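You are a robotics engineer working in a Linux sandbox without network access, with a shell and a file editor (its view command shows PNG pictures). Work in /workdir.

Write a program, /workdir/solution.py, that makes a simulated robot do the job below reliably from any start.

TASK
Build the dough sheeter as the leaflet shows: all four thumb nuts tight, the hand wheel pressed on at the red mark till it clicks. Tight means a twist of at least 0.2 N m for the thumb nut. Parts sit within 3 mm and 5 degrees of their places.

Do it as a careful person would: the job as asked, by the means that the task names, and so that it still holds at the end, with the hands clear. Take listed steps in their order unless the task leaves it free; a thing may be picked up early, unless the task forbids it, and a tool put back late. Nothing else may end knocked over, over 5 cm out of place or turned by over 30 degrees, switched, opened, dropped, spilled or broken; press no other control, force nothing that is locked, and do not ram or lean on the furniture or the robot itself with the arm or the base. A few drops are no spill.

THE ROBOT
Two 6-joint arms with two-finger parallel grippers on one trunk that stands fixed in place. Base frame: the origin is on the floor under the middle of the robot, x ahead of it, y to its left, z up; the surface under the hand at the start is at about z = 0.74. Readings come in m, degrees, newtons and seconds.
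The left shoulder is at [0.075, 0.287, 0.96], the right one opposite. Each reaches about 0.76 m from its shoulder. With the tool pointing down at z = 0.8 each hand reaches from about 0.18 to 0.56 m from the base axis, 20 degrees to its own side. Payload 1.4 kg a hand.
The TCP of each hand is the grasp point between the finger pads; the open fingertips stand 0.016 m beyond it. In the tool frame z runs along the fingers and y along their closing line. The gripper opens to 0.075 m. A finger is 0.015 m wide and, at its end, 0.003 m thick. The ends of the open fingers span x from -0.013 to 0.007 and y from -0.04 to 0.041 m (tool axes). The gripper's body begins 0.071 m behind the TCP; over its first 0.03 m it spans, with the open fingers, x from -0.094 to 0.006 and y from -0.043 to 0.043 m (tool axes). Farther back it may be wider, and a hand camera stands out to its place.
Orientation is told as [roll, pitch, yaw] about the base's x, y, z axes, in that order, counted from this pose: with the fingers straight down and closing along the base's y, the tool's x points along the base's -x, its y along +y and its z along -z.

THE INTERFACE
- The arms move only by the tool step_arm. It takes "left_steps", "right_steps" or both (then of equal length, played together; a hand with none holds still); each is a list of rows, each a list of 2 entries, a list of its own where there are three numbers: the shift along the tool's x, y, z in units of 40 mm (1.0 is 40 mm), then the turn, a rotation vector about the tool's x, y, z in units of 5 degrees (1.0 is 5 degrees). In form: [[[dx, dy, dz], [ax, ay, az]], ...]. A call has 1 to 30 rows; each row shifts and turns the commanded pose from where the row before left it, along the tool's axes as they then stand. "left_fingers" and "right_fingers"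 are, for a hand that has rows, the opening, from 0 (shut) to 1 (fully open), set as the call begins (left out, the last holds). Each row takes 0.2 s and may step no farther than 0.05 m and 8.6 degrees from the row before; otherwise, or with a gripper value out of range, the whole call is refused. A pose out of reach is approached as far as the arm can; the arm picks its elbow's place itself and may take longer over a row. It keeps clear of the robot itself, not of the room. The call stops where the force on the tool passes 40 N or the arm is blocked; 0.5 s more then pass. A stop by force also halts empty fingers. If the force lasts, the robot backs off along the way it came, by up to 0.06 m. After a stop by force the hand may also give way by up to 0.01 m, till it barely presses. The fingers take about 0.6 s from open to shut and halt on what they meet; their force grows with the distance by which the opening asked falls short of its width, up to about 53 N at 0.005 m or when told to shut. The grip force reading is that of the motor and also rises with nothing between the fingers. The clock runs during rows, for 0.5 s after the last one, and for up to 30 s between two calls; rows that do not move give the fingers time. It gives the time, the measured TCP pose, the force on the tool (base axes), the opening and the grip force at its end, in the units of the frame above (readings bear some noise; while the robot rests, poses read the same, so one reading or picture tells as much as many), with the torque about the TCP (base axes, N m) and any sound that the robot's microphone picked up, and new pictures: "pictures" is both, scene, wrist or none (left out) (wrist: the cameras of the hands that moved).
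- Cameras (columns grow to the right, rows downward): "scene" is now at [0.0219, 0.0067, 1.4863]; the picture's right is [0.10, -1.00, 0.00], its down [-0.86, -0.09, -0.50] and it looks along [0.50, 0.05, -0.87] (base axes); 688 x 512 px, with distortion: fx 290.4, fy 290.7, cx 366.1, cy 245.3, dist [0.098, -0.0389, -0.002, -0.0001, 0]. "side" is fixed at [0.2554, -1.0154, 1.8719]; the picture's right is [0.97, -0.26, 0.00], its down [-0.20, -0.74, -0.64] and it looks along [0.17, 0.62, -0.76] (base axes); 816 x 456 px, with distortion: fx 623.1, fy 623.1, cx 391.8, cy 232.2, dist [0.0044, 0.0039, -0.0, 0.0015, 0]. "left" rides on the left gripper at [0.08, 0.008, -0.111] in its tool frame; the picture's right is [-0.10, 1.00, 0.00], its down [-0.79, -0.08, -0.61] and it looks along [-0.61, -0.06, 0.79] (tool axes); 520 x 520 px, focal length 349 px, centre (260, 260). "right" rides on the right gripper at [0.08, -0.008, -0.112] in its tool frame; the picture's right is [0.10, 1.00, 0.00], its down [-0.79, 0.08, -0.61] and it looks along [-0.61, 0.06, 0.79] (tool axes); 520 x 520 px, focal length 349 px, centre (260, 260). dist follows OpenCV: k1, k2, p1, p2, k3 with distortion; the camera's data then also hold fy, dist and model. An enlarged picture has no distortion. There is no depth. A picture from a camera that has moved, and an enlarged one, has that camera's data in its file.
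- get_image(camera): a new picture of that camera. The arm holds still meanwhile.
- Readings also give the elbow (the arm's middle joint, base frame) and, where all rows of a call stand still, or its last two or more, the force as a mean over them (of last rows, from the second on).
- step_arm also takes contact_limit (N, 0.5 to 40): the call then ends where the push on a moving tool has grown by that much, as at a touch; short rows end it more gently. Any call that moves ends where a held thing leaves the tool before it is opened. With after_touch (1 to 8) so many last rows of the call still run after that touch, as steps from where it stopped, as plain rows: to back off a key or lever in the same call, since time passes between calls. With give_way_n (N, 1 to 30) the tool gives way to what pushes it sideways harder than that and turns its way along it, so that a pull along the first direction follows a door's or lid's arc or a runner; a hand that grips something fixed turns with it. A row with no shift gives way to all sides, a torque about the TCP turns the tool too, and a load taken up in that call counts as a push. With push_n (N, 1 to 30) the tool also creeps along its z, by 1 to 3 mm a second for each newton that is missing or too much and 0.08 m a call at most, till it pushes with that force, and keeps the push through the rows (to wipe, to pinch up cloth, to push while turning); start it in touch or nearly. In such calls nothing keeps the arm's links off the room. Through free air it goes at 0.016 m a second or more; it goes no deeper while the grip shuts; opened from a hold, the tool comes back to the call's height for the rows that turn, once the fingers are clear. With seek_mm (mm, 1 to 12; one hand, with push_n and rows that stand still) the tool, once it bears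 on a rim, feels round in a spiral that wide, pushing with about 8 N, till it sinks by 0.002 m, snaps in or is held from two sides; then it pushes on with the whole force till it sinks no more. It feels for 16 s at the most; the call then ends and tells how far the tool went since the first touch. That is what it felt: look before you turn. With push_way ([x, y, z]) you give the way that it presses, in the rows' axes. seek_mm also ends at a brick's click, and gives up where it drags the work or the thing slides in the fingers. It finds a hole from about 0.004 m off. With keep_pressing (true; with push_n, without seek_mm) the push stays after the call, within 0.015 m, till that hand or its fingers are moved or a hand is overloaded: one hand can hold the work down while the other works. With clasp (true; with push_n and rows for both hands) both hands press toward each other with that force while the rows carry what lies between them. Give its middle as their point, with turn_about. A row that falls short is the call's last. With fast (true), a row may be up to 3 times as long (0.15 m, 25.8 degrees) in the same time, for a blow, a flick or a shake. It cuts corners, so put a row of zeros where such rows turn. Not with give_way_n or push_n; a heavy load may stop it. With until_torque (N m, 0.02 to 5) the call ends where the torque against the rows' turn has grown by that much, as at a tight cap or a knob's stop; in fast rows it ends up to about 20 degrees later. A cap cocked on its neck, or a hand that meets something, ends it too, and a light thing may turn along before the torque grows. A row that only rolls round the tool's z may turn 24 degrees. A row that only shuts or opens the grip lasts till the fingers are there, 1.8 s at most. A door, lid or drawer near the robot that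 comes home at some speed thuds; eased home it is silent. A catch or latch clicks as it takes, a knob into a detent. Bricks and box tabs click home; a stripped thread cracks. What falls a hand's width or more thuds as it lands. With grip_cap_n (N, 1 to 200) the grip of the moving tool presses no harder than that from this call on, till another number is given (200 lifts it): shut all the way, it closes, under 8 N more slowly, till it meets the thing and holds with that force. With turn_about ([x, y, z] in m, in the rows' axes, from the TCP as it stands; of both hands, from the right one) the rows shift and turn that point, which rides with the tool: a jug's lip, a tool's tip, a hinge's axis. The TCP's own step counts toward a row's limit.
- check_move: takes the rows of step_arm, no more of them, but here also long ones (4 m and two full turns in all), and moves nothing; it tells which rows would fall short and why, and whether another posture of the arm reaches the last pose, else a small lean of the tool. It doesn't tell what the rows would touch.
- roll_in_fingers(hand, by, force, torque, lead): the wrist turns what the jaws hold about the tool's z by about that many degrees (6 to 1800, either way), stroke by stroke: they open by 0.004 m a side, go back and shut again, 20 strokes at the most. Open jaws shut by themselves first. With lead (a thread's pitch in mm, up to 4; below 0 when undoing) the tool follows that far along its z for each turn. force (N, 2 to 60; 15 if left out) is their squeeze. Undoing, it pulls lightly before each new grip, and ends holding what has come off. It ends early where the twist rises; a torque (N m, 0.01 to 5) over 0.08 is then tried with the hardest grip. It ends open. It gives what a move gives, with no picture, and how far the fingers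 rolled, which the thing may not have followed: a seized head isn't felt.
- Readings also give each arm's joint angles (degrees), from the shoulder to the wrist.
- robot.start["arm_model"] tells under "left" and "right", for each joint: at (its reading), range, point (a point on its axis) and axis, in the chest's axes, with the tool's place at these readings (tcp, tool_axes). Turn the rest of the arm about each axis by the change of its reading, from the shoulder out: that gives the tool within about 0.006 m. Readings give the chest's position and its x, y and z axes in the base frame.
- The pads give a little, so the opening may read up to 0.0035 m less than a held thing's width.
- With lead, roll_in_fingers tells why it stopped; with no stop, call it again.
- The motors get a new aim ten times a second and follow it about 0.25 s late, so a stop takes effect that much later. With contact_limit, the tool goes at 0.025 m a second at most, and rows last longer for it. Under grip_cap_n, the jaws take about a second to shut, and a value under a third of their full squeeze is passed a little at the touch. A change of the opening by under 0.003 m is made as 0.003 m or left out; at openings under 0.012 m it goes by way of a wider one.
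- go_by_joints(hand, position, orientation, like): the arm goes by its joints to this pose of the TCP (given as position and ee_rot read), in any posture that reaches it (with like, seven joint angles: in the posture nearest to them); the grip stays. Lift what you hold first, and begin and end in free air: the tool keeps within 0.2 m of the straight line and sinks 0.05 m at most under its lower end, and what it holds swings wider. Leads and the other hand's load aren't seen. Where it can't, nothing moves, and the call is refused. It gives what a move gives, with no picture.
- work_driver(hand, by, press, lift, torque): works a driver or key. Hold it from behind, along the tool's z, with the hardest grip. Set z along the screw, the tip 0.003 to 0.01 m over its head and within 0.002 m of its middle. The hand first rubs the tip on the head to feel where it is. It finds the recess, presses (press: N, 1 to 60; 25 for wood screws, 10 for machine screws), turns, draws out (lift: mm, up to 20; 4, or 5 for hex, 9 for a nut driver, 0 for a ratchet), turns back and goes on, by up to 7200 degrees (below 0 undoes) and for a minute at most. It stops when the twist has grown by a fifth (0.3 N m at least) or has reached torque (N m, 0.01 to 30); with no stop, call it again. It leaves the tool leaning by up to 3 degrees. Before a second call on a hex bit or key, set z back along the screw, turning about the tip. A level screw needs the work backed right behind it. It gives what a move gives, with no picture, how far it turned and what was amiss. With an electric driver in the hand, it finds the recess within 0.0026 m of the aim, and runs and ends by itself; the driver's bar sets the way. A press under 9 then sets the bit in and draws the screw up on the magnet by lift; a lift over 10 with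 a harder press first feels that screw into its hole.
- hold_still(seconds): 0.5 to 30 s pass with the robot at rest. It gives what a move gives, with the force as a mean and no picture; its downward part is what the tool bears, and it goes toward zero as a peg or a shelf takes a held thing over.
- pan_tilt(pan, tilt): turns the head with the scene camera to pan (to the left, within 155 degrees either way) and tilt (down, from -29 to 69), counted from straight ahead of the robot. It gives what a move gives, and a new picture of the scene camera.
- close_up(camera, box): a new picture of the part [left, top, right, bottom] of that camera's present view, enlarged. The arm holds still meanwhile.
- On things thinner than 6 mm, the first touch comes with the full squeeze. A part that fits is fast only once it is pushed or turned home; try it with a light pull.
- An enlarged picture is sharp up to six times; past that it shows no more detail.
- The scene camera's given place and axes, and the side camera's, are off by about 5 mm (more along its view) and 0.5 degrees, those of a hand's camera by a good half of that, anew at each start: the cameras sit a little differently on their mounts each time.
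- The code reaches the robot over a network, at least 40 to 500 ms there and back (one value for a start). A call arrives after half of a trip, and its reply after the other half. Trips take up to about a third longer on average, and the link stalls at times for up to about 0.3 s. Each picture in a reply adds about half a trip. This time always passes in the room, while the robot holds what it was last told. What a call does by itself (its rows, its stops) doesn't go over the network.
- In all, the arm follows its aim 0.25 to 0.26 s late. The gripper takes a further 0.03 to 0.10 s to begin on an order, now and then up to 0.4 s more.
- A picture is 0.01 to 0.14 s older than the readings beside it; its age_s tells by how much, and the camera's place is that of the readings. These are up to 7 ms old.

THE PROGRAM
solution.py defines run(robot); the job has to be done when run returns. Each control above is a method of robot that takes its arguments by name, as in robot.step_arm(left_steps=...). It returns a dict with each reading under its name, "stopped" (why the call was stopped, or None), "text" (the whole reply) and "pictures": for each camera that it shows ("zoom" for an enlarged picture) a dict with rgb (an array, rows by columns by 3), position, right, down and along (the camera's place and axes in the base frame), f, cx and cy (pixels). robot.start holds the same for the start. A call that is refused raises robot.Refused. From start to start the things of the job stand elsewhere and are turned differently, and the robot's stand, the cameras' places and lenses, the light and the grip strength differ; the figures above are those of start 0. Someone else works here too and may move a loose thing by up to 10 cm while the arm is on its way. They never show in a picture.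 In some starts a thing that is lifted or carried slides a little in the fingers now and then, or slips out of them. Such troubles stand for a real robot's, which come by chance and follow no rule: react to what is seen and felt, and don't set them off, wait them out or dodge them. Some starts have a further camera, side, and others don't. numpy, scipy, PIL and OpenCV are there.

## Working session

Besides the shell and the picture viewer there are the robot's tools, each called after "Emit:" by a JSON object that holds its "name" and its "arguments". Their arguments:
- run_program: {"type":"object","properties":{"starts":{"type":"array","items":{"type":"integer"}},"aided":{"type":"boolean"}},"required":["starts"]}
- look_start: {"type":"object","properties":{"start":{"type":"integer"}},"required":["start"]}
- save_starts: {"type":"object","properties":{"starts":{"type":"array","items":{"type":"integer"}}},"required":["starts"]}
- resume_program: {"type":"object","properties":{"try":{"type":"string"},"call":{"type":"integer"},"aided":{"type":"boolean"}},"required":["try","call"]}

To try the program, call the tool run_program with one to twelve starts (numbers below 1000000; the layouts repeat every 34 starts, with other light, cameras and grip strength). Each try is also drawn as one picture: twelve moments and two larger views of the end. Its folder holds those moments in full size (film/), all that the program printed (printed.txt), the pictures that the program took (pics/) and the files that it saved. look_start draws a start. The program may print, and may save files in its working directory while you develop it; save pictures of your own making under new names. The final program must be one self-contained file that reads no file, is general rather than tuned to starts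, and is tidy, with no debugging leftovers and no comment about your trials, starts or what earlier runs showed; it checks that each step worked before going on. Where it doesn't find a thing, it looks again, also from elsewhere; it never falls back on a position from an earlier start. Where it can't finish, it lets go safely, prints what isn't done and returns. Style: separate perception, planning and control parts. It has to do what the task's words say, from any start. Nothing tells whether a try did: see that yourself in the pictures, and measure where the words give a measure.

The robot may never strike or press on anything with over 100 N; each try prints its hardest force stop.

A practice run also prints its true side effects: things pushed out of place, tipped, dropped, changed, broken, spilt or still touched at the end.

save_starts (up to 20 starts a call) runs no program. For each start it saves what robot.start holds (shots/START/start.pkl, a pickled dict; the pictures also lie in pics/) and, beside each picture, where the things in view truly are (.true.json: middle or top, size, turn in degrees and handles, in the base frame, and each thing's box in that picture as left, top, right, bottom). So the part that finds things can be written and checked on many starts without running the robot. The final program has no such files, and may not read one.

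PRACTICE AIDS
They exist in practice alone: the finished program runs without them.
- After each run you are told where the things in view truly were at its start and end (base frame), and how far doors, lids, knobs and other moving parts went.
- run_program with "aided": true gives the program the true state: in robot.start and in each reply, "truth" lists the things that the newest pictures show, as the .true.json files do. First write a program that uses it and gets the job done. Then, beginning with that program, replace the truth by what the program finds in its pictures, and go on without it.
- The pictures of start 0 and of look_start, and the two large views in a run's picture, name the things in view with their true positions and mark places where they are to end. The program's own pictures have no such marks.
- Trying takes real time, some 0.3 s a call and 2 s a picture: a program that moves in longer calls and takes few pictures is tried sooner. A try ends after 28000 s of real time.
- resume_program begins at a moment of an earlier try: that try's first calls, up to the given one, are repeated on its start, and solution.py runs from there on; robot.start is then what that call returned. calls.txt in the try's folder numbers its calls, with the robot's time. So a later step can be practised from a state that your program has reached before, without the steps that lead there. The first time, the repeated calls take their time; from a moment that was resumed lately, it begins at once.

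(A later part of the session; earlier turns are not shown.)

```bash
cd /workdir; ls; wc -l src/*.py dev/*.py; ls runs | tail -20
```

```text
dev
pics
runs
shots
solution.py
src
start0
   245 src/a_geom.py
    97 src/b_parts.py
   127 src/c_robot.py
   214 src/d_vision.py
   184 src/e_survey.py
   251 src/f_track.py
   279 src/g_plan.py
   104 src/h_control.py
   228 src/i_job.py
  1729 dev/_all.py
    25 dev/core.py
    69 dev/harness.py
    38 dev/kin.py
    16 dev/main_dev.py
    56 dev/models0.py
     5 dev/ov.py
    26 dev/p1.py
    11 dev/sheet.py
    38 dev/t1.py
    37 dev/t10.py
    76 dev/t2.py
    10 dev/t3.py
    16 dev/t4.py
    30 dev/t5.py
    31 dev/t6.py
    31 dev/t7.py
    36 dev/t8.py
    67 dev/t9.py
    48 dev/xlib.py
  4124 total
002_start1
003_start0
004_start0
005_start0
006_start0
007_start12
007_start14
007_start2
007_start7
008_start12
009_start1
009_start11
010_start11
011_start1
011_start11
```

```bash
cd /workdir; cat src/a_geom.py src/b_parts.py src/c_robot.py
```

```text
import collections
import functools
import itertools

import cv2
import numpy as np
from scipy.linalg import block_diag
from scipy.spatial.transform import Rotation

MM = 0.001
DEG = np.pi / 180
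TABLE_Z = 0.74
SIDE = {'left': 1, 'right': -1}
TOOL_DOWN = np.diag([-1.0, 1.0, -1.0])
UP = np.array([0.0, 0.0, 1.0])


# ======================================================================================
# Geometry
# ======================================================================================

def rot_x(a):
    c, s = np.cos(a), np.sin(a)
    return np.array([[1, 0, 0], [0, c, -s], [0, s, c]])


def rot_y(a):
    c, s = np.cos(a), np.sin(a)
    return np.array([[c, 0, s], [0, 1, 0], [-s, 0, c]])


def rot_z(a):
    c, s = np.cos(a), np.sin(a)
    return np.array([[c, -s, 0], [s, c, 0], [0, 0, 1]])


def rot_of(vector):
    return cv2.Rodrigues(np.array(vector, float))[0]


def vector_of(rot):
    return Rotation.from_matrix(rot).as_rotvec()


def frame(at=(0, 0, 0), rot=None):
    pose = np.eye(4)
    pose[:3, 3] = at
    if rot is not None:
        pose[:3, :3] = rot
    return pose


def flat(x, y, yaw, z=TABLE_Z):
    return frame((x, y, z), rot_z(yaw))


def inverse(pose):
    return frame(-pose[:3, :3].T @ pose[:3, 3], pose[:3, :3].T)


def carry(pose, points):
    return np.asarray(points, float) @ pose[:3, :3].T + pose[:3, 3]


def shifted(pose, by):
    return frame(pose[:3, 3] + by, pose[:3, :3])


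def nudged(pose, twist):
    """The pose shifted by twist[:3] and turned by twist[3:] about its own origin (outer axes)."""
    return frame(pose[:3, 3] + twist[:3], rot_of(twist[3:]) @ pose[:3, :3])


def twist_between(a, b):
    return np.r_[b[:3, 3] - a[:3, 3], vector_of(b[:3, :3] @ a[:3, :3].T)]


def gap_between(a, b):
    twist = twist_between(a, b)
    return np.linalg.norm(twist[:3]), np.linalg.norm(twist[3:])


def yaw_of(pose):
    return np.arctan2(pose[1, 0], pose[0, 0])


def wrapped(angle, period=2 * np.pi):
    return (angle + period / 2) % period - period / 2


def unit(v):
    return v / np.maximum(np.linalg.norm(v, axis=-1, keepdims=True), 1e-12)


def corner_distance(a, b):
    return np.hypot(np.maximum(a, 0), np.maximum(b, 0)) + np.minimum(np.maximum(a, b), 0)


class Shape:
    """A rigid thing made of boxes and cylinders, with the edges that a camera sees on it. Sizes are given in mm."""

    def __init__(self, spacing=2.0):
        self.spacing = spacing * MM
        self.boxes, self.cylinders, self.hoops = [], [], []
        self.points, self.tangents = np.zeros((0, 3)), np.zeros((0, 3))
        self.flanks = []
        self.low, self.high = np.full(3, np.inf), np.full(3, -np.inf)

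    def _steps(self, length):
        n = max(1, int(round(length / self.spacing)))
        return (np.arange(n) + 0.5) / n

    def _add_edge(self, points, tangents):
        self.points = np.vstack([self.points, points])
        self.tangents = np.vstack([self.tangents, np.broadcast_to(tangents, points.shape)])

    def _grow(self, low, high):
        self.low, self.high = np.minimum(self.low, low), np.maximum(self.high, high)

    def line(self, a, b):
        a, b = np.array(a) * MM, np.array(b) * MM
        self._add_edge(a + self._steps(np.linalg.norm(b - a))[:, None] * (b - a), unit(b - a))
        return self

    def loop(self, corners):
        for a, b in zip(corners, corners[1:] + corners[:1]):
            self.line(a, b)
        return self

    def rectangle(self, x0, x1, y0, y1, z):
        return self.loop([(x0, y0, z), (x1, y0, z), (x1, y1, z), (x0, y1, z)])

    def ring(self, centre, radius, axis=2):
        u, v = np.eye(3)[(axis + 1) % 3], np.eye(3)[(axis + 2) % 3]
        a = 2 * np.pi * self._steps(max(2 * np.pi * radius * MM, 16 * self.spacing))[:, None]
        self._add_edge((np.array(centre) + radius * (np.cos(a) * u + np.sin(a) * v)) * MM, np.cos(a) * v - np.sin(a) * u)
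        return self

    def box(self, x0, x1, y0, y1, z0, z1, edges=True):
        self.boxes.append((np.array([x0, y0, z0]) * MM, np.array([x1, y1, z1]) * MM))
        self._grow(*self.boxes[-1])
        if edges:
            self.rectangle(x0, x1, y0, y1, z0).rectangle(x0, x1, y0, y1, z1)
            for x, y in itertools.product((x0, x1), (y0, y1)):
                self.line((x, y, z0), (x, y, z1))
        return self

    def cylinder(self, foot, radius, length, axis=2, rings=(0, 1), solid=True):
        along = np.eye(3)[axis]
        for end in rings:
            self.ring(np.array(foot) + end * length * along, radius, axis)
        foot, radius, length = np.array(foot) * MM, radius * MM, length * MM
        self.flanks.append((foot + self._steps(length)[:, None] * length * along, radius, axis))
        self._grow(foot - radius * (1 - along), foot + radius * (1 - along) + length * along)
        if solid:
            self.cylinders.append((foot, radius, length, axis))
        return self

    def hoop(self, radius, half, z0, z1):
        """A solid ring about the z axis, without edges of its own."""
        self.hoops.append(np.array([radius, half, z0, z1]) * MM)
        self._grow(np.array([-radius - half, -radius - half, z0]) * MM, np.array([radius + half, radius + half, z1]) * MM)
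        return self

    def edges(self, eye):
        """Points and tangents of the sharp edges, and of the round parts' outlines as seen from eye."""
        points, tangents = [self.points], [self.tangents]
        for spine, radius, axis in self.flanks:
            along = np.eye(3)[axis]
            out = (eye - spine[0]) * (1 - along)
            k = radius / max(np.linalg.norm(out), radius * 1.01)
            for sign in (-1, 1):
                points.append(spine + radius * (k * unit(out) + sign * np.sqrt(1 - k * k) * np.cross(along, unit(out))))
                tangents.append(np.broadcast_to(along, spine.shape))
        return np.vstack(points), np.vstack(tangents)

    def hides(self, eye, points, skin=0.15 * MM):
        """Which of the points lie behind this shape as seen from eye."""
        ray = points - eye
        ray[np.abs(ray) < 1e-9] = 1e-9

        def slab(low, high, rays):
            a, b = (low - eye) / rays, (high - eye) / rays
            return np.minimum(a, b), np.maximum(a, b)

        enter, leave = slab(self.low, self.high, ray)
        near = np.flatnonzero(np.maximum(enter.max(1), 0) < np.minimum(leave.min(1), 1))
        hidden = np.zeros(len(points), bool)
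        if not len(near):
            return hidden
        ray = ray[near]
        for low, high in self.boxes:
            enter, leave = slab(low + skin, high - skin, ray)
            hidden[near] |= np.maximum(enter.max(1), 0) < np.minimum(leave.min(1), 1)
        for foot, radius, length, axis in self.cylinders:
            across = 1 - np.eye(3)[axis]
            o, d = (eye - foot) * across, ray * across
            a, b = (d * d).sum(1), d @ o
            square = b * b - a * (o @ o - (radius - skin) ** 2)
            root = np.sqrt(np.maximum(square, 0))
            enter, leave = slab(foot + skin, foot + length - skin, ray)
            hidden[near] |= (square > 0) & (np.maximum(np.maximum((-b - root) / a, enter[:, axis]), 0)
                                            < np.minimum(np.minimum((root - b) / a, leave[:, axis]), 1))
        for radius, half, z0, z1 in self.hoops:
            for z in np.linspace(z0 + MM, z1 - MM, 3):
                t = (z - eye[2]) / ray[:, 2]
                hidden[near] |= (t > 0) & (t < 1) & (np.abs(np.hypot(*(eye[:2] + t[:, None] * ray[:, :2]).T) - radius) < half)
        return hidden

    def distance(self, points):
        """Signed distance of the points from the shape."""
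        best = np.full(len(points), np.inf)
        for low, high in self.boxes:
            q = np.maximum(low - points, points - high)
            best = np.minimum(best, np.linalg.norm(np.maximum(q, 0), axis=1) + np.minimum(q.max(1), 0))
        for foot, radius, length, axis in self.cylinders:
            d = points - foot
            best = np.minimum(best, corner_distance(np.hypot(d[:, (axis + 1) % 3], d[:, (axis + 2) % 3]) - radius,
                                                    np.maximum(-d[:, axis], d[:, axis] - length)))
        for radius, half, z0, z1 in self.hoops:
            best = np.minimum(best, corner_distance(np.abs(np.hypot(points[:, 0], points[:, 1]) - radius) - half,
                                                    np.maximum(z0 - points[:, 2], points[:, 2] - z1)))
        return best

    def skin(self):
        """Points on the surface, close enough to each other to draw the shape into a height map."""
        def steps(a, b):
            return np.linspace(a, b, int(np.ceil((b - a) / (1.8 * MM))) + 1)

        def grid(*values):
            return np.stack(np.meshgrid(*values), -1).reshape(-1, len(values))

        def round_part(foot, radii, heights, axis):
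            r, a, h = grid(radii, steps(0, 2 * np.pi * max(radii)) / max(radii), heights).T
            return foot + np.roll(np.column_stack([h, r * np.cos(a), r * np.sin(a)]), axis, 1)

        parts = []
        for low, high in self.boxes:
            parts += [grid(*[(low[i], high[i]) if i == face else steps(low[i], high[i]) for i in range(3)]) for face in range(3)]
        for foot, radius, length, axis in self.cylinders:
            parts += [round_part(foot, [radius], steps(0, length), axis), round_part(foot, steps(0, radius), (0, length), axis)]
        for radius, half, z0, z1 in self.hoops:
            parts.append(round_part(0, steps(radius - half, radius + half), steps(z0, z1), 2))
        return np.vstack(parts).astype(np.float32)


# ======================================================================================
# The kit: shapes (long side along x, foot at z = 0) and places on the base
# ======================================================================================

CORNERS = list(itertools.product((-1, 1), (-1, 1)))
PLATE_TOP = 12
STUD_X, STUD_Y, STUD_TOP = 28, 105, 128
POST_X, POST_Y, POST_TOP, PIN_TOP = 56, 55, 52, 60


def base_shape():
    shape = Shape(3).box(-89.6, 89.6, -129.5, 129.5, 0, 10.5).box(-87, 87, -127, 127, 0, PLATE_TOP, False)
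    shape.rectangle(-82, -50, -125.5, -93.5, PLATE_TOP)
    shape.spacing = 1.5 * MM
    for a, b in CORNERS:
        shape.cylinder((a * POST_X, b * POST_Y, PLATE_TOP), 11, POST_TOP - PLATE_TOP - 0.3, rings=(1,))
        shape.cylinder((a * POST_X, b * POST_Y, POST_TOP), 3.9, PIN_TOP - POST_TOP - 2, rings=())
        shape.cylinder((a * STUD_X, b * STUD_Y, PLATE_TOP), 5, 108 - PLATE_TOP, rings=())
        shape.cylinder((a * STUD_X, b * STUD_Y, 109), 4, STUD_TOP - 110, rings=())
        shape.ring((a * STUD_X, b * STUD_Y, STUD_TOP), 3)
    return shape


def block_shape():
    shape = Shape(1.5).box(-40, 40, -12, 12, 0, 21, False).rectangle(-40, 40, -12, 12, 0)
    for a in (-1, 1):
        shape.box(*sorted((a * 7.8, a * 40)), -12, 12, 0, 36, False).ring((a * STUD_X, 0, 36), 5.2)
        shape.loop([(a * 8.2, -12, 36), (a * 40, -12, 36), (a * 40, 12, 36), (a * 8.2, 12, 36)])
        shape.line((-4, a * 12, 21), (4, a * 12, 21))
        for b in (-12, 12):
            shape.line((a * 40, b, 0), (a * 40, b, 36)).line((a * 7.8, b, 25), (a * 7.8, b, 34))
    return shape


def bar_shape(height):
    shape = Shape(1.5).box(-40, 40, -12, 12, 0.2, height - 0.2)
    return shape.ring((STUD_X, 0, height), 5.4).ring((-STUD_X, 0, height), 5.4)


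def board_shape():
    shape = Shape(2).box(-85, 85, -29, 29, 0, 8, False).rectangle(-85, 85, -29, 29, 0.3)
    for a in (-1, 1):
        lip = sorted((a * 85, a * 77.2))
        shape.box(*lip, -29, 29, 8, 18, False).rectangle(*lip, -29, 29, 17.7).ring((a * POST_Y, 0, 7.9), 4.4)
        shape.line((a * 77.2, -29, 8), (a * 77.2, 29, 8)).line((-77, a * 29, 7.8), (77, a * 29, 7.8))
        for b in (-29, 29):
            shape.line((a * 85, b, 0), (a * 85, b, 18))
    return shape


def guard_shape():
    shape = Shape(2.5).box(-120, 120, -42, 42, 0.2, 3.8).box(-44.3, 44.3, -7.9, 7.9, 4, 27)
    for a, b in CORNERS:
        shape.ring((a * STUD_Y, b * STUD_X, 4), 5.3)
    return shape


def nut_shape():
    return Shape(1.5).cylinder((0, 0, 0), 13.2, 14).ring((0, 0, 14), 4)


def roller_shape(driven):
    """A roller's origin lies on its axis; the red collar is at +x."""
    shape = Shape(2.5).cylinder((-90.5, 0, 0), 20, 181, 0).cylinder((-120.5, 0, 0), 6.9, 30, 0, rings=(0,))
    shape.cylinder((90.5, 0, 0), 6.9, 30, 0, rings=() if driven else (1,))
    if driven:
        shape.cylinder((120.5, 0, 0), 10.8, 9, 0).cylinder((129.5, 0, 0), 6.9, 19.5, 0, rings=(1,))
    return shape


def wheel_shape():
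    shape = Shape(2).ring((0, 0, 10.6), 49.1).ring((0, 0, 2), 49.9).ring((0, 0, 10.6), 39).ring((0, 0, 2), 39)
    shape.cylinder((0, 0, 0), 13.5, 25.3, rings=(1,)).cylinder((44, 0, 16), 8.2, 27, rings=(1,))
    for k, side in itertools.product(range(3), (-4.5, 4.5)):
        shape.line(rot_z(k * 120 * DEG) @ (15, side, 8.3), rot_z(k * 120 * DEG) @ (38, side, 8.3))
    shape.box(0, 40, -4.4, 4.4, 1, 8.2, False)
    return shape.hoop(44.5, 5.2, 1, 11)


def cradle_shape():
    shape = Shape(3).box(-60, 60, -64, 64, 0, 6, False)
    for y in (-61, -18, 18, 61):
        shape.box(-60, 60, y - 3, y + 3, 0, 14, False)
    return shape


def leaflet_shape():
    """The leaflet's face; it stands on its -x edge and leans back."""
    return Shape(6).box(0, 298, -210, 210, -3, 0, False).rectangle(0, 298, -210, 210, 0)


LEAFLET_LEAN = frame((0, 0, 2 * MM), rot_y(-60 * DEG))
SHAPES = {'base': base_shape(), 'cradle': cradle_shape(), 'block': block_shape(), 'spacer': bar_shape(8), 'clamp': bar_shape(16),
          'board': board_shape(), 'guard': guard_shape(), 'nut': nut_shape(), 'wheel': wheel_shape(),
          'plain': roller_shape(False), 'drive': roller_shape(True), 'leaflet': leaflet_shape()}


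# ======================================================================================
# The robot: arm kinematics and the shape of a hand
# ======================================================================================

JOINT_LOW = np.array([-148, -88, 2, -88, -88, -118]) * DEG
JOINT_HIGH = np.array([148, 118, 175, 88, 88, 118]) * DEG
UPPER_ARM, FOREARM, WRIST_LINK = 0.264, np.array([-0.06, 0, 0.245]), 0.074
SHOULDER_OUT, WRIST_TO_TCP = 0.02, np.array([-0.044, 0, -0.1663])
FULL_OPENING = 0.075


def turns_about(axis, angles):
    c, s, i, j = np.cos(angles), np.sin(angles), (axis + 1) % 3, (axis + 2) % 3
    rot = np.zeros(np.shape(angles) + (3, 3))
    rot[..., axis, axis], rot[..., i, i], rot[..., j, j], rot[..., j, i], rot[..., i, j] = 1, c, c, s, -s
    return rot


def frames(at, rot):
    poses = np.zeros(np.broadcast_shapes(at.shape[:-1], rot.shape[:-2]) + (4, 4))
    poses[..., :3, :3], poses[..., :3, 3], poses[..., 3, 3] = rot, at, 1
    return poses


def arm_root(hand):
    return np.array([0.06, 0.3 * SIDE[hand], 0.96])


def read_joints(hand, reading):
    a, s = reading[hand + '_joint angles'], -SIDE[hand]
    return np.array([s * a[0], a[1], a[3], a[4], s * (a[5] - 90), s * a[6]]) * DEG


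def read_pose(hand, reading):
    roll, pitch, yaw = np.array(reading[hand + '_ee_rot']) * DEG
    return frame(reading[hand + '_position'], rot_z(yaw) @ rot_y(pitch) @ rot_x(roll) @ TOOL_DOWN)


Chain = collections.namedtuple('Chain', 'tool pivots axes')


def arm_chain(hand, q):
    """The tool's pose, and a point and the direction of each joint's axis, for one or many sets of joint angles."""
    swing = turns_about(2, q[..., 0])
    upper = swing @ turns_about(1, q[..., 1])
    fore = upper @ turns_about(1, q[..., 2])
    link = fore @ turns_about(1, q[..., 3] - np.pi)
    wrist = link @ turns_about(0, -q[..., 4])
    grip = wrist @ turns_about(2, -q[..., 5])
    shoulder = arm_root(hand) + SHOULDER_OUT * swing[..., 0]
    elbow = shoulder + UPPER_ARM * upper[..., 2]
    knuckle = elbow + fore @ FOREARM
    centre = knuckle - WRIST_LINK * link[..., 2]
    side = swing[..., 1]
    return Chain(frames(centre + grip @ WRIST_TO_TCP, grip @ TOOL_DOWN),
                 np.stack([arm_root(hand) + 0 * shoulder, shoulder, elbow, knuckle, centre, centre], -2),
                 np.stack([swing[..., 2], side, side, side, -link[..., 0], -wrist[..., 2]], -2))


def arm_joints(hand, poses):
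    """Joint angles for one or many tool poses, and how much farther (m) the arm could stretch there."""
    grip = poses[..., :3, :3] @ TOOL_DOWN
    centre = poses[..., :3, 3] - grip @ WRIST_TO_TCP - arm_root(hand)
    swing = np.arctan2(centre[..., 1], centre[..., 0])
    grip = turns_about(2, -swing) @ grip
    sideways, pitch = np.arcsin(np.clip(grip[..., 1, 2], -1, 1)), np.arctan2(grip[..., 0, 2], grip[..., 2, 2])
    grip = turns_about(0, sideways) @ turns_about(1, -pitch) @ grip
    out = np.hypot(centre[..., 0], centre[..., 1]) - SHOULDER_OUT + WRIST_LINK * np.sin(pitch)
    rise = centre[..., 2] + WRIST_LINK * np.cos(pitch)
    fore, span = np.linalg.norm(FOREARM), np.hypot(out, rise)
    bend = np.arccos(np.clip((span ** 2 - UPPER_ARM ** 2 - fore ** 2) / (2 * UPPER_ARM * fore), -1, 1))
    shoulder = np.arctan2(out, rise) - np.arctan2(fore * np.sin(bend), UPPER_ARM + fore * np.cos(bend))
    elbow = bend - np.arctan2(FOREARM[0], FOREARM[2])
    roll = -np.arctan2(grip[..., 1, 0], grip[..., 0, 0])
    return np.stack([swing, shoulder, elbow, wrapped(pitch + np.pi - shoulder - elbow), sideways, roll], -1), UPPER_ARM + fore - span


def tool_turned(yaw=0.0, tilt=0.0, lean=0.0):
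    """Fingers down and closing across yaw; tilt lowers the camera's side, lean tips the tool along its closing line."""
    return rot_z(yaw) @ rot_x(lean) @ rot_y(-tilt) @ TOOL_DOWN


# The finger on the tool's +y side with the grip shut (mm): its outer and its inner outline as the hand camera sees them.
FINGER_OUTER = [(7.7, 1.9, 14.5), (7.9, 3.6, 3.9), (7.6, 5.8, -7.4), (8, 6.7, -13.7), (8.3, 16.4, -37.3), (9.1, 22.7, -54.7)]
FINGER_INNER = [(7.9, 0.2, 15.9), (-4.1, 0.1, 15.8), (-8.2, 0.1, 11.4), (-17, 0, 0.9), (-27.3, 0.7, -10.8), (-39.2, 1.1, -27)]
FINGER_ROOT = [(-72, 1, -58), (9, 1, -70), (9, 27, -70), (9, 27, -58)]
BALL = unit(np.array([v for v in itertools.product((-3, -1, 1, 3), repeat=3) if np.abs(v).max() == 3], float))
SLIDE_EDGE = np.array([(8, -80, -56), (8, 80, -56)]) * MM


def both_fingers(points, opening):
    points = np.array(points) * MM + (0, opening / 2, 0)
    return [points, points * (1, -1, 1)]


def finger_outlines(opening):
    shape = Shape(2)
    for outline in both_fingers(FINGER_OUTER, opening) + both_fingers(FINGER_INNER, opening):
        for a, b in zip(outline[:-1] / MM, outline[1:] / MM):
            shape.line(a, b)
    return shape


def span(a, b, step):
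    return np.linspace(a, b, max(2, int(np.ceil(abs(b - a) / step)) + 1))


@functools.lru_cache(64)
def hand_points(hand, opening_mm):
    """Points all over the side of a hand that can meet something (tool frame); the fingers' ends come first."""
    points = []
    for z in (16, 11, 5, -2, -10, -18, -26, -34, -42, -50, -57):
        back = np.interp(z, (-57, -45, -27, 1, 16), (-88, -64, -41, -18, -5))
        thick = np.interp(z, (-57, -37, -14, 4, 16), (24, 17, 7.5, 4, 2.5))
        points += [(x, s * (opening_mm / 2 + y), z) for x in span(back, 8, 7) for y in span(0, thick, 9) for s in (-1, 1)]
    wide = max(45, opening_mm / 2 + 25)
    points += [(x, y, -57) for x in span(-94, 8, 9) for y in span(-wide, wide, 9)]
    for z in (-66, -75, -84, -93, -101):
        half = wide if z > -80 else 45
        points += [(x, y, z) for x in (-94, 8) for y in span(-half, half, 9)]
        points += [(x, y, z) for x in span(-94, 8, 9) for y in (-half, half)]
    points += [(-44 + 33 * np.cos(a), 33 * np.sin(a), z) for a in np.arange(12) * 30 * DEG for z in span(-112, -170, 15)]
    y = 8 * SIDE[hand]
    points += [(x, y + s, -120 - (80 - x) * 0.15) for x in span(-10, 75, 8) for s in (-5, 5)]
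    return np.vstack([points, (84, y, -116) + 23 * BALL]) * MM
```

```bash
cd /workdir; cat src/d_vision.py src/e_survey.py
```

```text
# ======================================================================================
# Perception: fitting shapes to the edges in a picture
# ======================================================================================

class View:
    """A picture without distortion; pose is the camera's place as best known (x right, y down, z along)."""

    def __init__(self, picture, pose=None):
        self.rgb = picture['rgb']
        self.f, self.centre = picture['f'], np.array([picture['cx'], picture['cy']]) - 0.5
        self.given = frame(picture['position'], Rotation.from_matrix(
            np.column_stack([picture['right'], picture['down'], picture['along']])).as_matrix())
        self.pose = self.given if pose is None else pose
        self.size = np.array(self.rgb.shape[1::-1])
        self.smooth = cv2.GaussianBlur(self.rgb.astype(np.float32), (0, 0), 0.8)
        self.floor = 0.2 * float(np.percentile(self.smooth[::4, ::4].mean(2), 85)) + 5
        self.blind = np.zeros(self.rgb.shape[:2], bool)
        self.maps, self.shares = (None, None), {}

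    def pixels(self, local):
        return self.centre + self.f * local[..., :2] / np.maximum(local[..., 2:], 1e-3)

    def project(self, points):
        return self.pixels(carry(inverse(self.pose), points))

    def shows(self, pixels, border=3):
        inside = ((pixels >= border) & (pixels < self.size - 1 - border)).all(-1)
        column, row = np.moveaxis(np.clip(np.rint(pixels), 0, self.size - 1).astype(int), -1, 0)
        return inside & ~self.blind[row, column]

    def sample(self, image, pixels):
        pixels = pixels.astype(np.float32)
        return cv2.remap(image, pixels[..., 0], pixels[..., 1], cv2.INTER_LINEAR, borderMode=cv2.BORDER_REPLICATE)

    def visible_edges(self, bodies, others=(), most=900):
        """Edge points, tangents and owners of the bodies, (shape, pose) pairs, that nothing hides."""
        eye, camera = self.pose[:3, 3], inverse(self.pose)
        found = [np.zeros((0, 7))]
        for k, (shape, at) in enumerate(bodies):
            p, t = shape.edges(carry(inverse(at), eye))
            found.append(np.column_stack([carry(at, p), t @ at[:3, :3].T, np.full(len(p), k)]))
        found = np.vstack(found)
        local = carry(camera, found[:, :3])
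        end_on = np.abs((unit(found[:, :3] - eye) * found[:, 3:6]).sum(1)) > 0.97
        found = thinned(found[(local[:, 2] > 0.02) & self.shows(self.pixels(local)) & ~end_on], 2 * most)
        for shape, at in list(bodies) + list(others):
            back = inverse(at)
            found = found[~shape.hides(carry(back, eye), carry(back, found[:, :3]))]
        found = thinned(found, most)
        return found[:, :3], found[:, 3:6], found[:, 6].astype(int)

    def normals(self, local, tangents):
        along = unit(self.pixels(local + 1e-4 * tangents) - self.pixels(local))
        return along[:, ::-1] * (-1, 1)

    def contrast(self, pixels, normals, reach):
        """Relative contrast across each edge at whole-pixel offsets from -reach to reach."""
        offsets = np.arange(-reach - 1, reach + 2)
        line = pixels[:, None] + offsets[None, :, None] * normals[:, None]
        along = (normals[:, ::-1] * (-1, 1))[:, None]
        before, here, after = (self.sample(self.smooth, line + k * along) for k in (-1.5, 0, 1.5))
        mean = (before + here + after) / 3
        across = np.linalg.norm(mean[:, 2:] - mean[:, :-2], axis=2) / 2
        sideways = np.linalg.norm(after - before, axis=2)[:, 1:-1] / 3
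        level = cv2.blur(mean.mean(2), (7, 1))[:, 1:-1] + self.floor
        return np.maximum(across - sideways, 0) / level * self.shows(line[:, 1:-1], 1)

    def match(self, pixels, normals, spread):
        """For each edge point the offset to the most likely edge in the picture, and a weight."""
        reach = int(np.ceil(2.5 * spread)) + 1
        c = self.contrast(pixels, normals, reach)
        left, mid, right = c[:, :-2], c[:, 1:-1], c[:, 2:]
        peak = (mid >= left) & (mid > right) & (mid > 0.02) & (left > 0) & (right > 0)
        offset = np.arange(1 - reach, reach) + 0.5 * (left - right) / np.minimum(left - 2 * mid + right, -1e-9) * peak
        strength = np.minimum(mid / 0.1, 1) * peak
        best = np.argmax(np.sqrt(np.minimum(mid, 0.25)) * strength * np.exp(-0.5 * (offset / spread) ** 2), 1)
        rows = np.arange(len(c))
        return offset[rows, best], strength[rows, best]

    def edge_maps(self, blur):
        """Contrast of the picture across edges of twelve directions, widened by blur pixels."""
        if self.maps[0] != blur:
            dx, dy = (cv2.Sobel(self.smooth, cv2.CV_32F, *d, ksize=3) / 8 for d in ((1, 0), (0, 1)))
            level = cv2.blur(self.smooth.mean(2), (7, 7)) + self.floor
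            xx, xy, yy = (dx * dx).sum(2), (dx * dy).sum(2), (dy * dy).sum(2)
            strength = np.minimum(np.sqrt(xx + yy) / level / 0.12, 1) * ~self.blind
            angle = 0.5 * np.arctan2(2 * xy, xx - yy)
            ways = ((strength * np.exp(3 * np.cos(2 * angle - k * np.pi / 6) - 3)).astype(np.float32) for k in range(12))
            self.maps = blur, np.array([cv2.GaussianBlur(w, (0, 0), blur) - 0.7 * cv2.blur(w, (int(12 * blur) | 1,) * 2)
                                        for w in ways])
        return self.maps[1]

    def slopes(self, local, normals, pivot):
        """How the edge points move across their edges with a twist about pivot (camera axes)."""
        z = local[:, 2:]
        pull = self.f / z * np.column_stack([normals, -(normals * local[:, :2]).sum(1, keepdims=True) / z])
        return np.stack([pull, np.cross(local - pivot, pull)], 1)

    def agreement(self, bodies, others=(), within=1.5):
        """For each body, how many of its visible edge points lie on an edge of the picture, and how many there are."""
        points, tangents, owner = self.visible_edges(bodies, others, 1500)
        hits = np.zeros(len(points))
        if len(points):
            local = carry(inverse(self.pose), points)
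            offset, weight = self.match(self.pixels(local), self.normals(local, tangents @ self.pose[:3, :3]), within)
            hits = (np.abs(offset) < within) * np.minimum(2 * weight, 1)
        return np.bincount(owner, hits, len(bodies)), np.bincount(owner, minlength=len(bodies))

    def share(self, bodies, others=(), within=1.5):
        hits, counts = self.agreement(bodies, others, within)
        return hits.sum() / (counts.sum() + 5)


def thinned(rows, most):
    return rows if len(rows) <= most else rows[np.linspace(0, len(rows) - 1, most).astype(int)]


def twist_pose(twist):
    return frame(twist[:3], rot_of(twist[3:]))


Fit = collections.namedtuple('Fit', 'motion covariance poses')


def fit_edges(views, bodies, others, pivot, sigma, slack=None, start=None, spreads=(5, 3, 2, 1.3)):
    """Lays the bodies on the edges in the views.

    They move as one group by a twist in the axes of the frame pivot, whose expected sizes (or covariance) sigma gives;
    where slack gives such sizes for each body, each also moves by itself in its own axes. The answer holds the group's
    motion (a pose to apply from the left), the covariance of its twist, and the bodies' poses before that motion.
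    """
    sizes = block_diag(*(np.linalg.cholesky(s) if np.ndim(s) == 2 else np.diag(np.maximum(s, 1e-7))
                         for s in [sigma] + list(slack or ())))
    twists = np.zeros(len(sizes))
    if start is not None:
        twists[:6] = start
    normal = np.eye(len(sizes))

    def state():
        own = [at @ twist_pose(twists[6 * k + 6:6 * k + 12]) if slack else at for k, (_, at) in enumerate(bodies)]
        return pivot @ twist_pose(twists[:6]) @ inverse(pivot), own

    def measure(view, points, tangents, owner, spread):
        motion, own = state()
        to_camera = inverse(view.pose) @ motion
        each = (to_camera @ np.array(own))[owner]
        local = np.einsum('nij,nj->ni', each[:, :3, :3], points) + each[:, :3, 3]
        normals = view.normals(local, np.einsum('nij,nj->ni', each[:, :3, :3], tangents))
        slopes = np.zeros((len(points), len(sizes) // 6, 2, 3))
        group = to_camera @ pivot
        slopes[:, 0] = view.slopes(local, normals, group[:3, 3]) @ view.pose[:3, :3].T @ pivot[:3, :3]
        if slack:
            slopes[np.arange(len(points)), owner + 1] = view.slopes(local, normals, each[:, :3, 3]) @ each[:, :3, :3]
        return (slopes.reshape(len(points), -1) @ sizes, *view.match(view.pixels(local), normals, spread))

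    for spread in spreads:
        motion, own = state()
        now = [(shape, motion @ at) for (shape, _), at in zip(bodies, own)]
        back = np.array([inverse(at) for _, at in now])
        seen = []
        for view in views:
            points, tangents, owner = view.visible_edges(now, others)
            if len(points) >= 8:
                seen.append((view, np.einsum('nij,nj->ni', back[owner, :3, :3], points) + back[owner, :3, 3],
                             np.einsum('nij,nj->ni', back[owner, :3, :3], tangents), owner))
        for _ in range(3 if seen else 0):
            slopes, offset, strength = (np.concatenate(x) for x in zip(*(measure(*one, spread) for one in seen)))
            step = np.zeros(len(sizes))
            for _ in range(3):
                weight = strength / (1 + ((offset - slopes @ step) / (0.7 * spread)) ** 2) ** 2 / (2 + spread ** 2)
                normal = slopes.T @ (slopes * weight[:, None]) + np.eye(len(sizes))
                step = np.linalg.solve(normal, slopes.T @ (weight * offset) - np.linalg.solve(sizes, twists))
            twists += sizes @ step
    motion, own = state()
    return Fit(motion, (sizes @ np.linalg.solve(normal, sizes.T))[:6, :6], own)


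def search_twist(view, bodies, others, pivot, twists, blur, keep=3):
    """Of many candidate twists (as in fit_edges), the few distinct ones whose edges fall best on the picture's."""
    points, tangents, _ = view.visible_edges(bodies, others, 300)
    if len(points) < 8:
        return [np.zeros(6)]
    maps = view.edge_maps(blur)
    points, tangents = carry(inverse(pivot), points), tangents @ pivot[:3, :3]
    to_camera = inverse(view.pose) @ pivot
    scores = np.zeros(len(twists))
    turns, group = np.unique(twists[:, 3:], axis=0, return_inverse=True)
    for k, turn in enumerate(turns):
        rows = np.flatnonzero(group.ravel() == k)
        turned = to_camera @ frame(rot=rot_of(turn))
        local = carry(turned, points)
        normals = view.normals(local, tangents @ turned[:3, :3].T)
        way = np.rint(np.arctan2(normals[:, 1], normals[:, 0]) / np.pi * 12).astype(int) % 12
        pixels = view.pixels(local[None] + (twists[rows, :3] @ to_camera[:3, :3].T)[:, None])
        inside = ((pixels >= 0) & (pixels < view.size - 1)).all(2)
        pixels = np.clip(np.rint(pixels), 0, view.size - 1).astype(int)
        scores[rows] = (maps[way[None], pixels[..., 1], pixels[..., 0]] * inside).mean(1)
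    chosen, seen = [], []
    for k in np.argsort(-scores)[:400]:
        pixels = view.pixels(carry(to_camera @ frame(twists[k, :3], rot_of(twists[k, 3:])), points[::8]))
        if all(np.linalg.norm(pixels - other, axis=1).mean() > 3 * blur for other in seen):
            chosen.append(twists[k])
            seen.append(pixels)
            if len(chosen) == keep:
                break
    return chosen


def twist_grid(*spans):
    """All combinations of six spans, each a pair (reach, step) or None."""
    values = [[0.0] if s is None else np.arange(-int(s[0] / s[1]), int(s[0] / s[1]) + 1) * s[1] for s in spans]
    return np.array(list(itertools.product(*values)))


# ======================================================================================
# Perception: finding the parts on the table with the head camera
# ======================================================================================

# Colours as logarithms relative to the table's: brightness, red over green, blue over green; then their spreads.
COLOURS = {'table': ((0, 0, 0), (0.3, 0.05, 0.07)), 'white': ((0.3, -0.1, 0.22), (0.22, 0.07, 0.09)),
           'black': ((-1.1, -0.12, 0.25), (0.35, 0.1, 0.14)), 'wood': ((-0.15, 0.13, -0.17), (0.3, 0.06, 0.09)),
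           'steel': ((-0.15, -0.11, 0.23), (0.3, 0.06, 0.08)), 'brass': ((-0.4, 0.16, -0.9), (0.5, 0.13, 0.3)),
           'red': ((-1.05, 0.8, 0.13), (0.5, 0.25, 0.2)), 'slate': ((-0.5, -0.18, 0.29), (0.25, 0.07, 0.09))}

Look = collections.namedtuple('Look', 'colour length width top turn rest probes')
KNOB = (44, 0, 36, 'red')
LOOKS = {
    'base': Look('slate', 180, 260, 10, 360, 0, [(-65, -109, 10, 'red'), (0, 0, 10, 'slate'), (-65, 109, 10, 'slate')]),
    'guard': Look('red', 240, 84, 4, 180, 0, [(-80, 0, 4, 'red'), (0, 0, 27, 'black'), (80, 0, 4, 'red')]),
    'drive': Look('steel', 180, 40, 30, 360, 26, [(125, 0, 10, 'red'), (-60, 0, 19, 'steel')]),
    'plain': Look('steel', 180, 40, 30, 180, 26, [(0, 0, 19, 'steel')]),
    'board': Look('wood', 170, 58, 8, 180, 0, [(-30, 0, 8, 'wood'), (30, 0, 8, 'wood')]),
    'wheel': Look('black', 100, 100, 10, 360, 0, [(0, 0, 25, 'black'), KNOB, KNOB]),
    'block': Look('pale', 80, 26, 30, 180, 0, [(-15, 0, 36, 'white'), (15, 0, 36, 'white')]),
    'clamp': Look('black', 80, 24, 16, 180, 0, [(-12, 0, 16, 'black'), (12, 0, 16, 'black')]),
    'spacer': Look('brass', 80, 24, 8, 180, 0, [(-12, 0, 8, 'brass'), (12, 0, 8, 'brass')]),
    'nut': Look('brass', 27, 27, 10, 0, 0, [(0, 8.5, 14, 'brass'), (0, -8.5, 14, 'brass')]),
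}
KIT = {'base': 1, 'guard': 1, 'drive': 1, 'plain': 1, 'board': 2, 'wheel': 1, 'block': 4, 'clamp': 2, 'spacer': 2, 'nut': 4}
FOUND_SHARE = 0.5


class Survey:
    """The table as seen from above, put together from enlarged pictures of the head camera."""

    CELL = 2 * MM
    CORNER = np.array([0.1, -0.8])
    CELLS = (450, 880)

    def __init__(self, views):
        self.views = views
        self.eye = views[0].pose[:3, 3]
        grid = np.moveaxis(np.indices(self.CELLS), 0, -1) * self.CELL + self.CORNER
        grid = np.dstack([grid, np.full(self.CELLS, TABLE_Z)])
        top, depth = np.zeros(grid.shape, np.float32), np.zeros(self.CELLS)
        for view in views:
            pixels = view.project(grid)
            inside = np.minimum(pixels, view.size - 1 - pixels).min(2) * view.shows(pixels)
            better = inside > depth
            top[better], depth[better] = view.sample(view.smooth, pixels)[better], inside[better]
        self.colours = self.classify(top, depth > 0)
        self.colours['pale'] = np.maximum.reduce([self.colours['white'], 0.8 * self.colours['steel'], 0.6 * self.colours['slate']])
        self.outline = self.table_outline()
        self.open = cv2.fillConvexPoly(np.zeros(self.CELLS, np.float32), self.cells_of(self.outline), 1)

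    @staticmethod
    def classify(top, seen):
        """How well each cell fits each of the colours."""
        logs = np.log(top + 4)
        tone = np.dstack([logs[..., 1], logs[..., 0] - logs[..., 1], logs[..., 2] - logs[..., 1]])
        warmth = tone[..., 1] - tone[..., 2]
        middle = np.median(tone[seen & (warmth > np.percentile(warmth[seen], 55))], 0)
        bare = (seen & (np.abs(tone - middle) < (0.7, 0.05, 0.08)).all(2)).astype(np.float32)
        weight = cv2.GaussianBlur(bare, (0, 0), 25)[..., None]
        tone -= (cv2.GaussianBlur(tone * bare[..., None], (0, 0), 25) + 1e-3 * middle) / (weight + 1e-3)
        return {name: (np.exp(-0.125 * (((tone - mean) / spread) ** 2).sum(2) ** 2) * seen).astype(np.float32)
                for name, (mean, spread) in COLOURS.items()}

    def cell_of(self, points):
        """The cell in which the camera sees these points."""
        k = (self.eye[2] - TABLE_Z) / (self.eye[2] - points[..., 2:])
        cell = (self.eye[:2] + k * (points[..., :2] - self.eye[:2]) - self.CORNER) / self.CELL
        return tuple(np.moveaxis(np.clip(np.rint(cell), 0, np.array(self.CELLS) - 1).astype(int), -1, 0))

    def place_of(self, cell, height):
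        k = 1 - height / (self.eye[2] - TABLE_Z)
        return self.eye[:2] + k * (np.array(cell) * self.CELL + self.CORNER - self.eye[:2])

    def cells_of(self, outline):
        return np.ascontiguousarray(np.rint((outline - self.CORNER) / self.CELL).astype(np.int32)[:, ::-1])

    def strike_out(self, shape, pose):
        """Leaves the cells that a known body covers out of further searches."""
        low, high = shape.low, np.minimum(shape.high, (1, 1, 12 * MM))
        rows, columns = self.cell_of(carry(pose, list(itertools.product(*zip(low, high)))))
        cv2.fillConvexPoly(self.open, cv2.convexHull(np.column_stack([columns, rows]).astype(np.int32)), 0)

    def table_outline(self):
        bare = cv2.morphologyEx((self.colours['table'] > 0.4).astype(np.uint8), cv2.MORPH_OPEN, np.ones((5, 5)))
        outline = max(cv2.findContours(bare, cv2.RETR_EXTERNAL, cv2.CHAIN_APPROX_SIMPLE)[0], key=cv2.contourArea)
        return (cv2.convexHull(outline)[:, 0, ::-1] * self.CELL + self.CORNER).astype(np.float32)

    def best_view(self, point):
        def depth(view):
            pixel = view.project(point)
            return np.minimum(pixel, view.size - pixel).min()
        return max(self.views, key=depth)

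    def patches(self, colour, length, width, yaws, count, ring=False):
        """The cells and yaws at which a patch of that size and colour stands out best."""
        reach = int((np.hypot(length, width) / 2 + 12) * MM / self.CELL)
        u, v = (np.indices((2 * reach + 1,) * 2) - reach) * self.CELL / MM
        best, way = np.full(self.CELLS, -1, np.float32), np.zeros(self.CELLS)
        for yaw in yaws:
            a, b = u * np.cos(yaw) + v * np.sin(yaw), v * np.cos(yaw) - u * np.sin(yaw)
            out = np.hypot(a, b) - length / 2 if length == width else np.maximum(abs(a) - length / 2, abs(b) - width / 2)
            inner, band = (out < 0) & (out > (-12 if ring else -1e3)), (out > 3) & (out < 12)
            score = cv2.filter2D(colour, -1, (inner / inner.sum() - 0.7 * band / band.sum()).astype(np.float32))
            way[score > best] = yaw
            best = np.maximum(best, score)
        found = []
        while len(found) < count and best.max() > 0.15:
            cell = np.unravel_index(np.argmax(best), self.CELLS)
            found.append((cell, way[cell]))
            cv2.circle(best, (int(cell[1]), int(cell[0])), int(max(width, 30) * 0.6 * MM / self.CELL), -1, -1)
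        return found

    def colour_share(self, kind, pose):
        probes = LOOKS[kind].probes
        rows, columns = self.cell_of(carry(pose, np.array([p[:3] for p in probes]) * MM))
        return np.mean([self.colours[p[3]][max(r - 1, 0):r + 2, max(c - 1, 0):c + 2].max()
                        for p, r, c in zip(probes, rows, columns)])

    def settle(self, kind, guess, others, shift, turn):
        """Fits a part that lies near the guess; gives its pose and the share of its edges that the picture bears out."""
        view, bodies, pivot = self.best_view(guess[:3, 3]), [(SHAPES[kind], guess)], frame(guess[:3, 3])
        size = np.linalg.norm(SHAPES[kind].high[:2])
        twists = twist_grid((shift, 2 * MM), (shift, 2 * MM), None, None, None, (turn, 2.5 * MM / size))
        results = []
        for start in search_twist(view, bodies, others, pivot, twists, 2, keep=2):
            fit = fit_edges([view], bodies, others, pivot, (0.01, 0.01, 0.003, 0.005, 0.005, 0.2 * (turn > 0)),
                            start=start, spreads=(3, 1.5))
            pose = fit.motion @ guess
            results.append((view.share([(SHAPES[kind], pose)], others), pose))
        share, pose = max(results, key=lambda r: r[0])
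        on_ray = self.eye + (pose[:3, 3] - self.eye) * (self.eye[2] - guess[2, 3]) / (self.eye[2] - pose[2, 3])
        return share, shifted(frame(guess[:3, 3], rot_z(yaw_of(pose) - yaw_of(guess)) @ guess[:3, :3]), on_ray - guess[:3, 3])

    def find(self, kind, count, known):
        """Up to count parts of a kind that lie on the table clear of the known bodies, the surest first."""
        look = LOOKS[kind]
        yaws = np.arange(0, 180, 9) * DEG if look.length != look.width else [0]
        colour = self.colours[look.colour] * self.open
        results = []
        for cell, yaw in self.patches(colour, look.length, look.width, yaws, count + 3, kind == 'wheel'):
            guesses = [flat(*self.place_of(cell, look.top * MM), yaw + turn * DEG, TABLE_Z + look.rest * MM)
                       for turn in np.arange(0, max(look.turn, 1), 6 if kind == 'wheel' else 180)]
            if kind == 'wheel':
                guesses = [max(guesses, key=lambda pose: self.colour_share(kind, pose))]
            for guess in guesses:
                if not is_taken(guess, known):
                    share, pose = self.settle(kind, guess, known, 12 * MM, 14 * DEG * (look.turn > 0))
                    results.append((share * (0.3 + 0.7 * self.colour_share(kind, pose)), pose))
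        found = []
        for share, pose in sorted(results, key=lambda r: -r[0]):
            if share > FOUND_SHARE and len(found) < count and not is_taken(pose, known + [(SHAPES[kind], p) for p in found]):
                found.append(pose)
                self.strike_out(SHAPES[kind], pose)
        return found

    def find_leaflet(self):
        """The leaflet is the large white stain on the table; the side of it that faces the robot is its foot."""
        stains = cv2.morphologyEx((self.colours['table'] < 0.3).astype(np.uint8) * self.open, cv2.MORPH_CLOSE, np.ones((5, 5)))
        count, labels = cv2.connectedComponents(cv2.morphologyEx(stains, cv2.MORPH_OPEN, np.ones((9, 9))).astype(np.uint8))
        paper = np.bincount(labels.ravel(), (self.colours['white'] * self.open).ravel(), count)[1:]
        if count < 2 or paper.max() * self.CELL ** 2 < 0.015:
            return None
        points = np.argwhere(labels == np.argmax(paper) + 1) * self.CELL + self.CORNER
        results = []
        hull = cv2.approxPolyDP(cv2.convexHull(points.astype(np.float32)), 8 * MM, True)[:, 0]
        for a, b in zip(hull, np.roll(hull, 1, 0)):
            yaw = wrapped(np.arctan2(*(b - a)[::-1]) - np.pi / 2, np.pi)
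            if abs(yaw) < 50 * DEG and np.linalg.norm(b - a) > 0.2 and (a + b)[0] / 2 < points[:, 0].mean():
                along = unit(b - a) * 0.21
                for middle in (a + along, b - along):
                    results.append(self.settle('leaflet', flat(*middle, yaw) @ LEAFLET_LEAN, (), 14 * MM, 2 * DEG))
        share, pose = max(results, key=lambda r: r[0], default=(0, None))
        if share < 0.3:
            return None
        self.strike_out(SHAPES['leaflet'], pose)
        return pose


def is_taken(pose, bodies):
    middle = pose[:3, 3] * (1, 1, 0) + (0, 0, max(pose[2, 3], TABLE_Z + 5 * MM))
    return any(shape.distance(carry(inverse(at), middle[None]))[0] < 6 * MM for shape, at in bodies)
```

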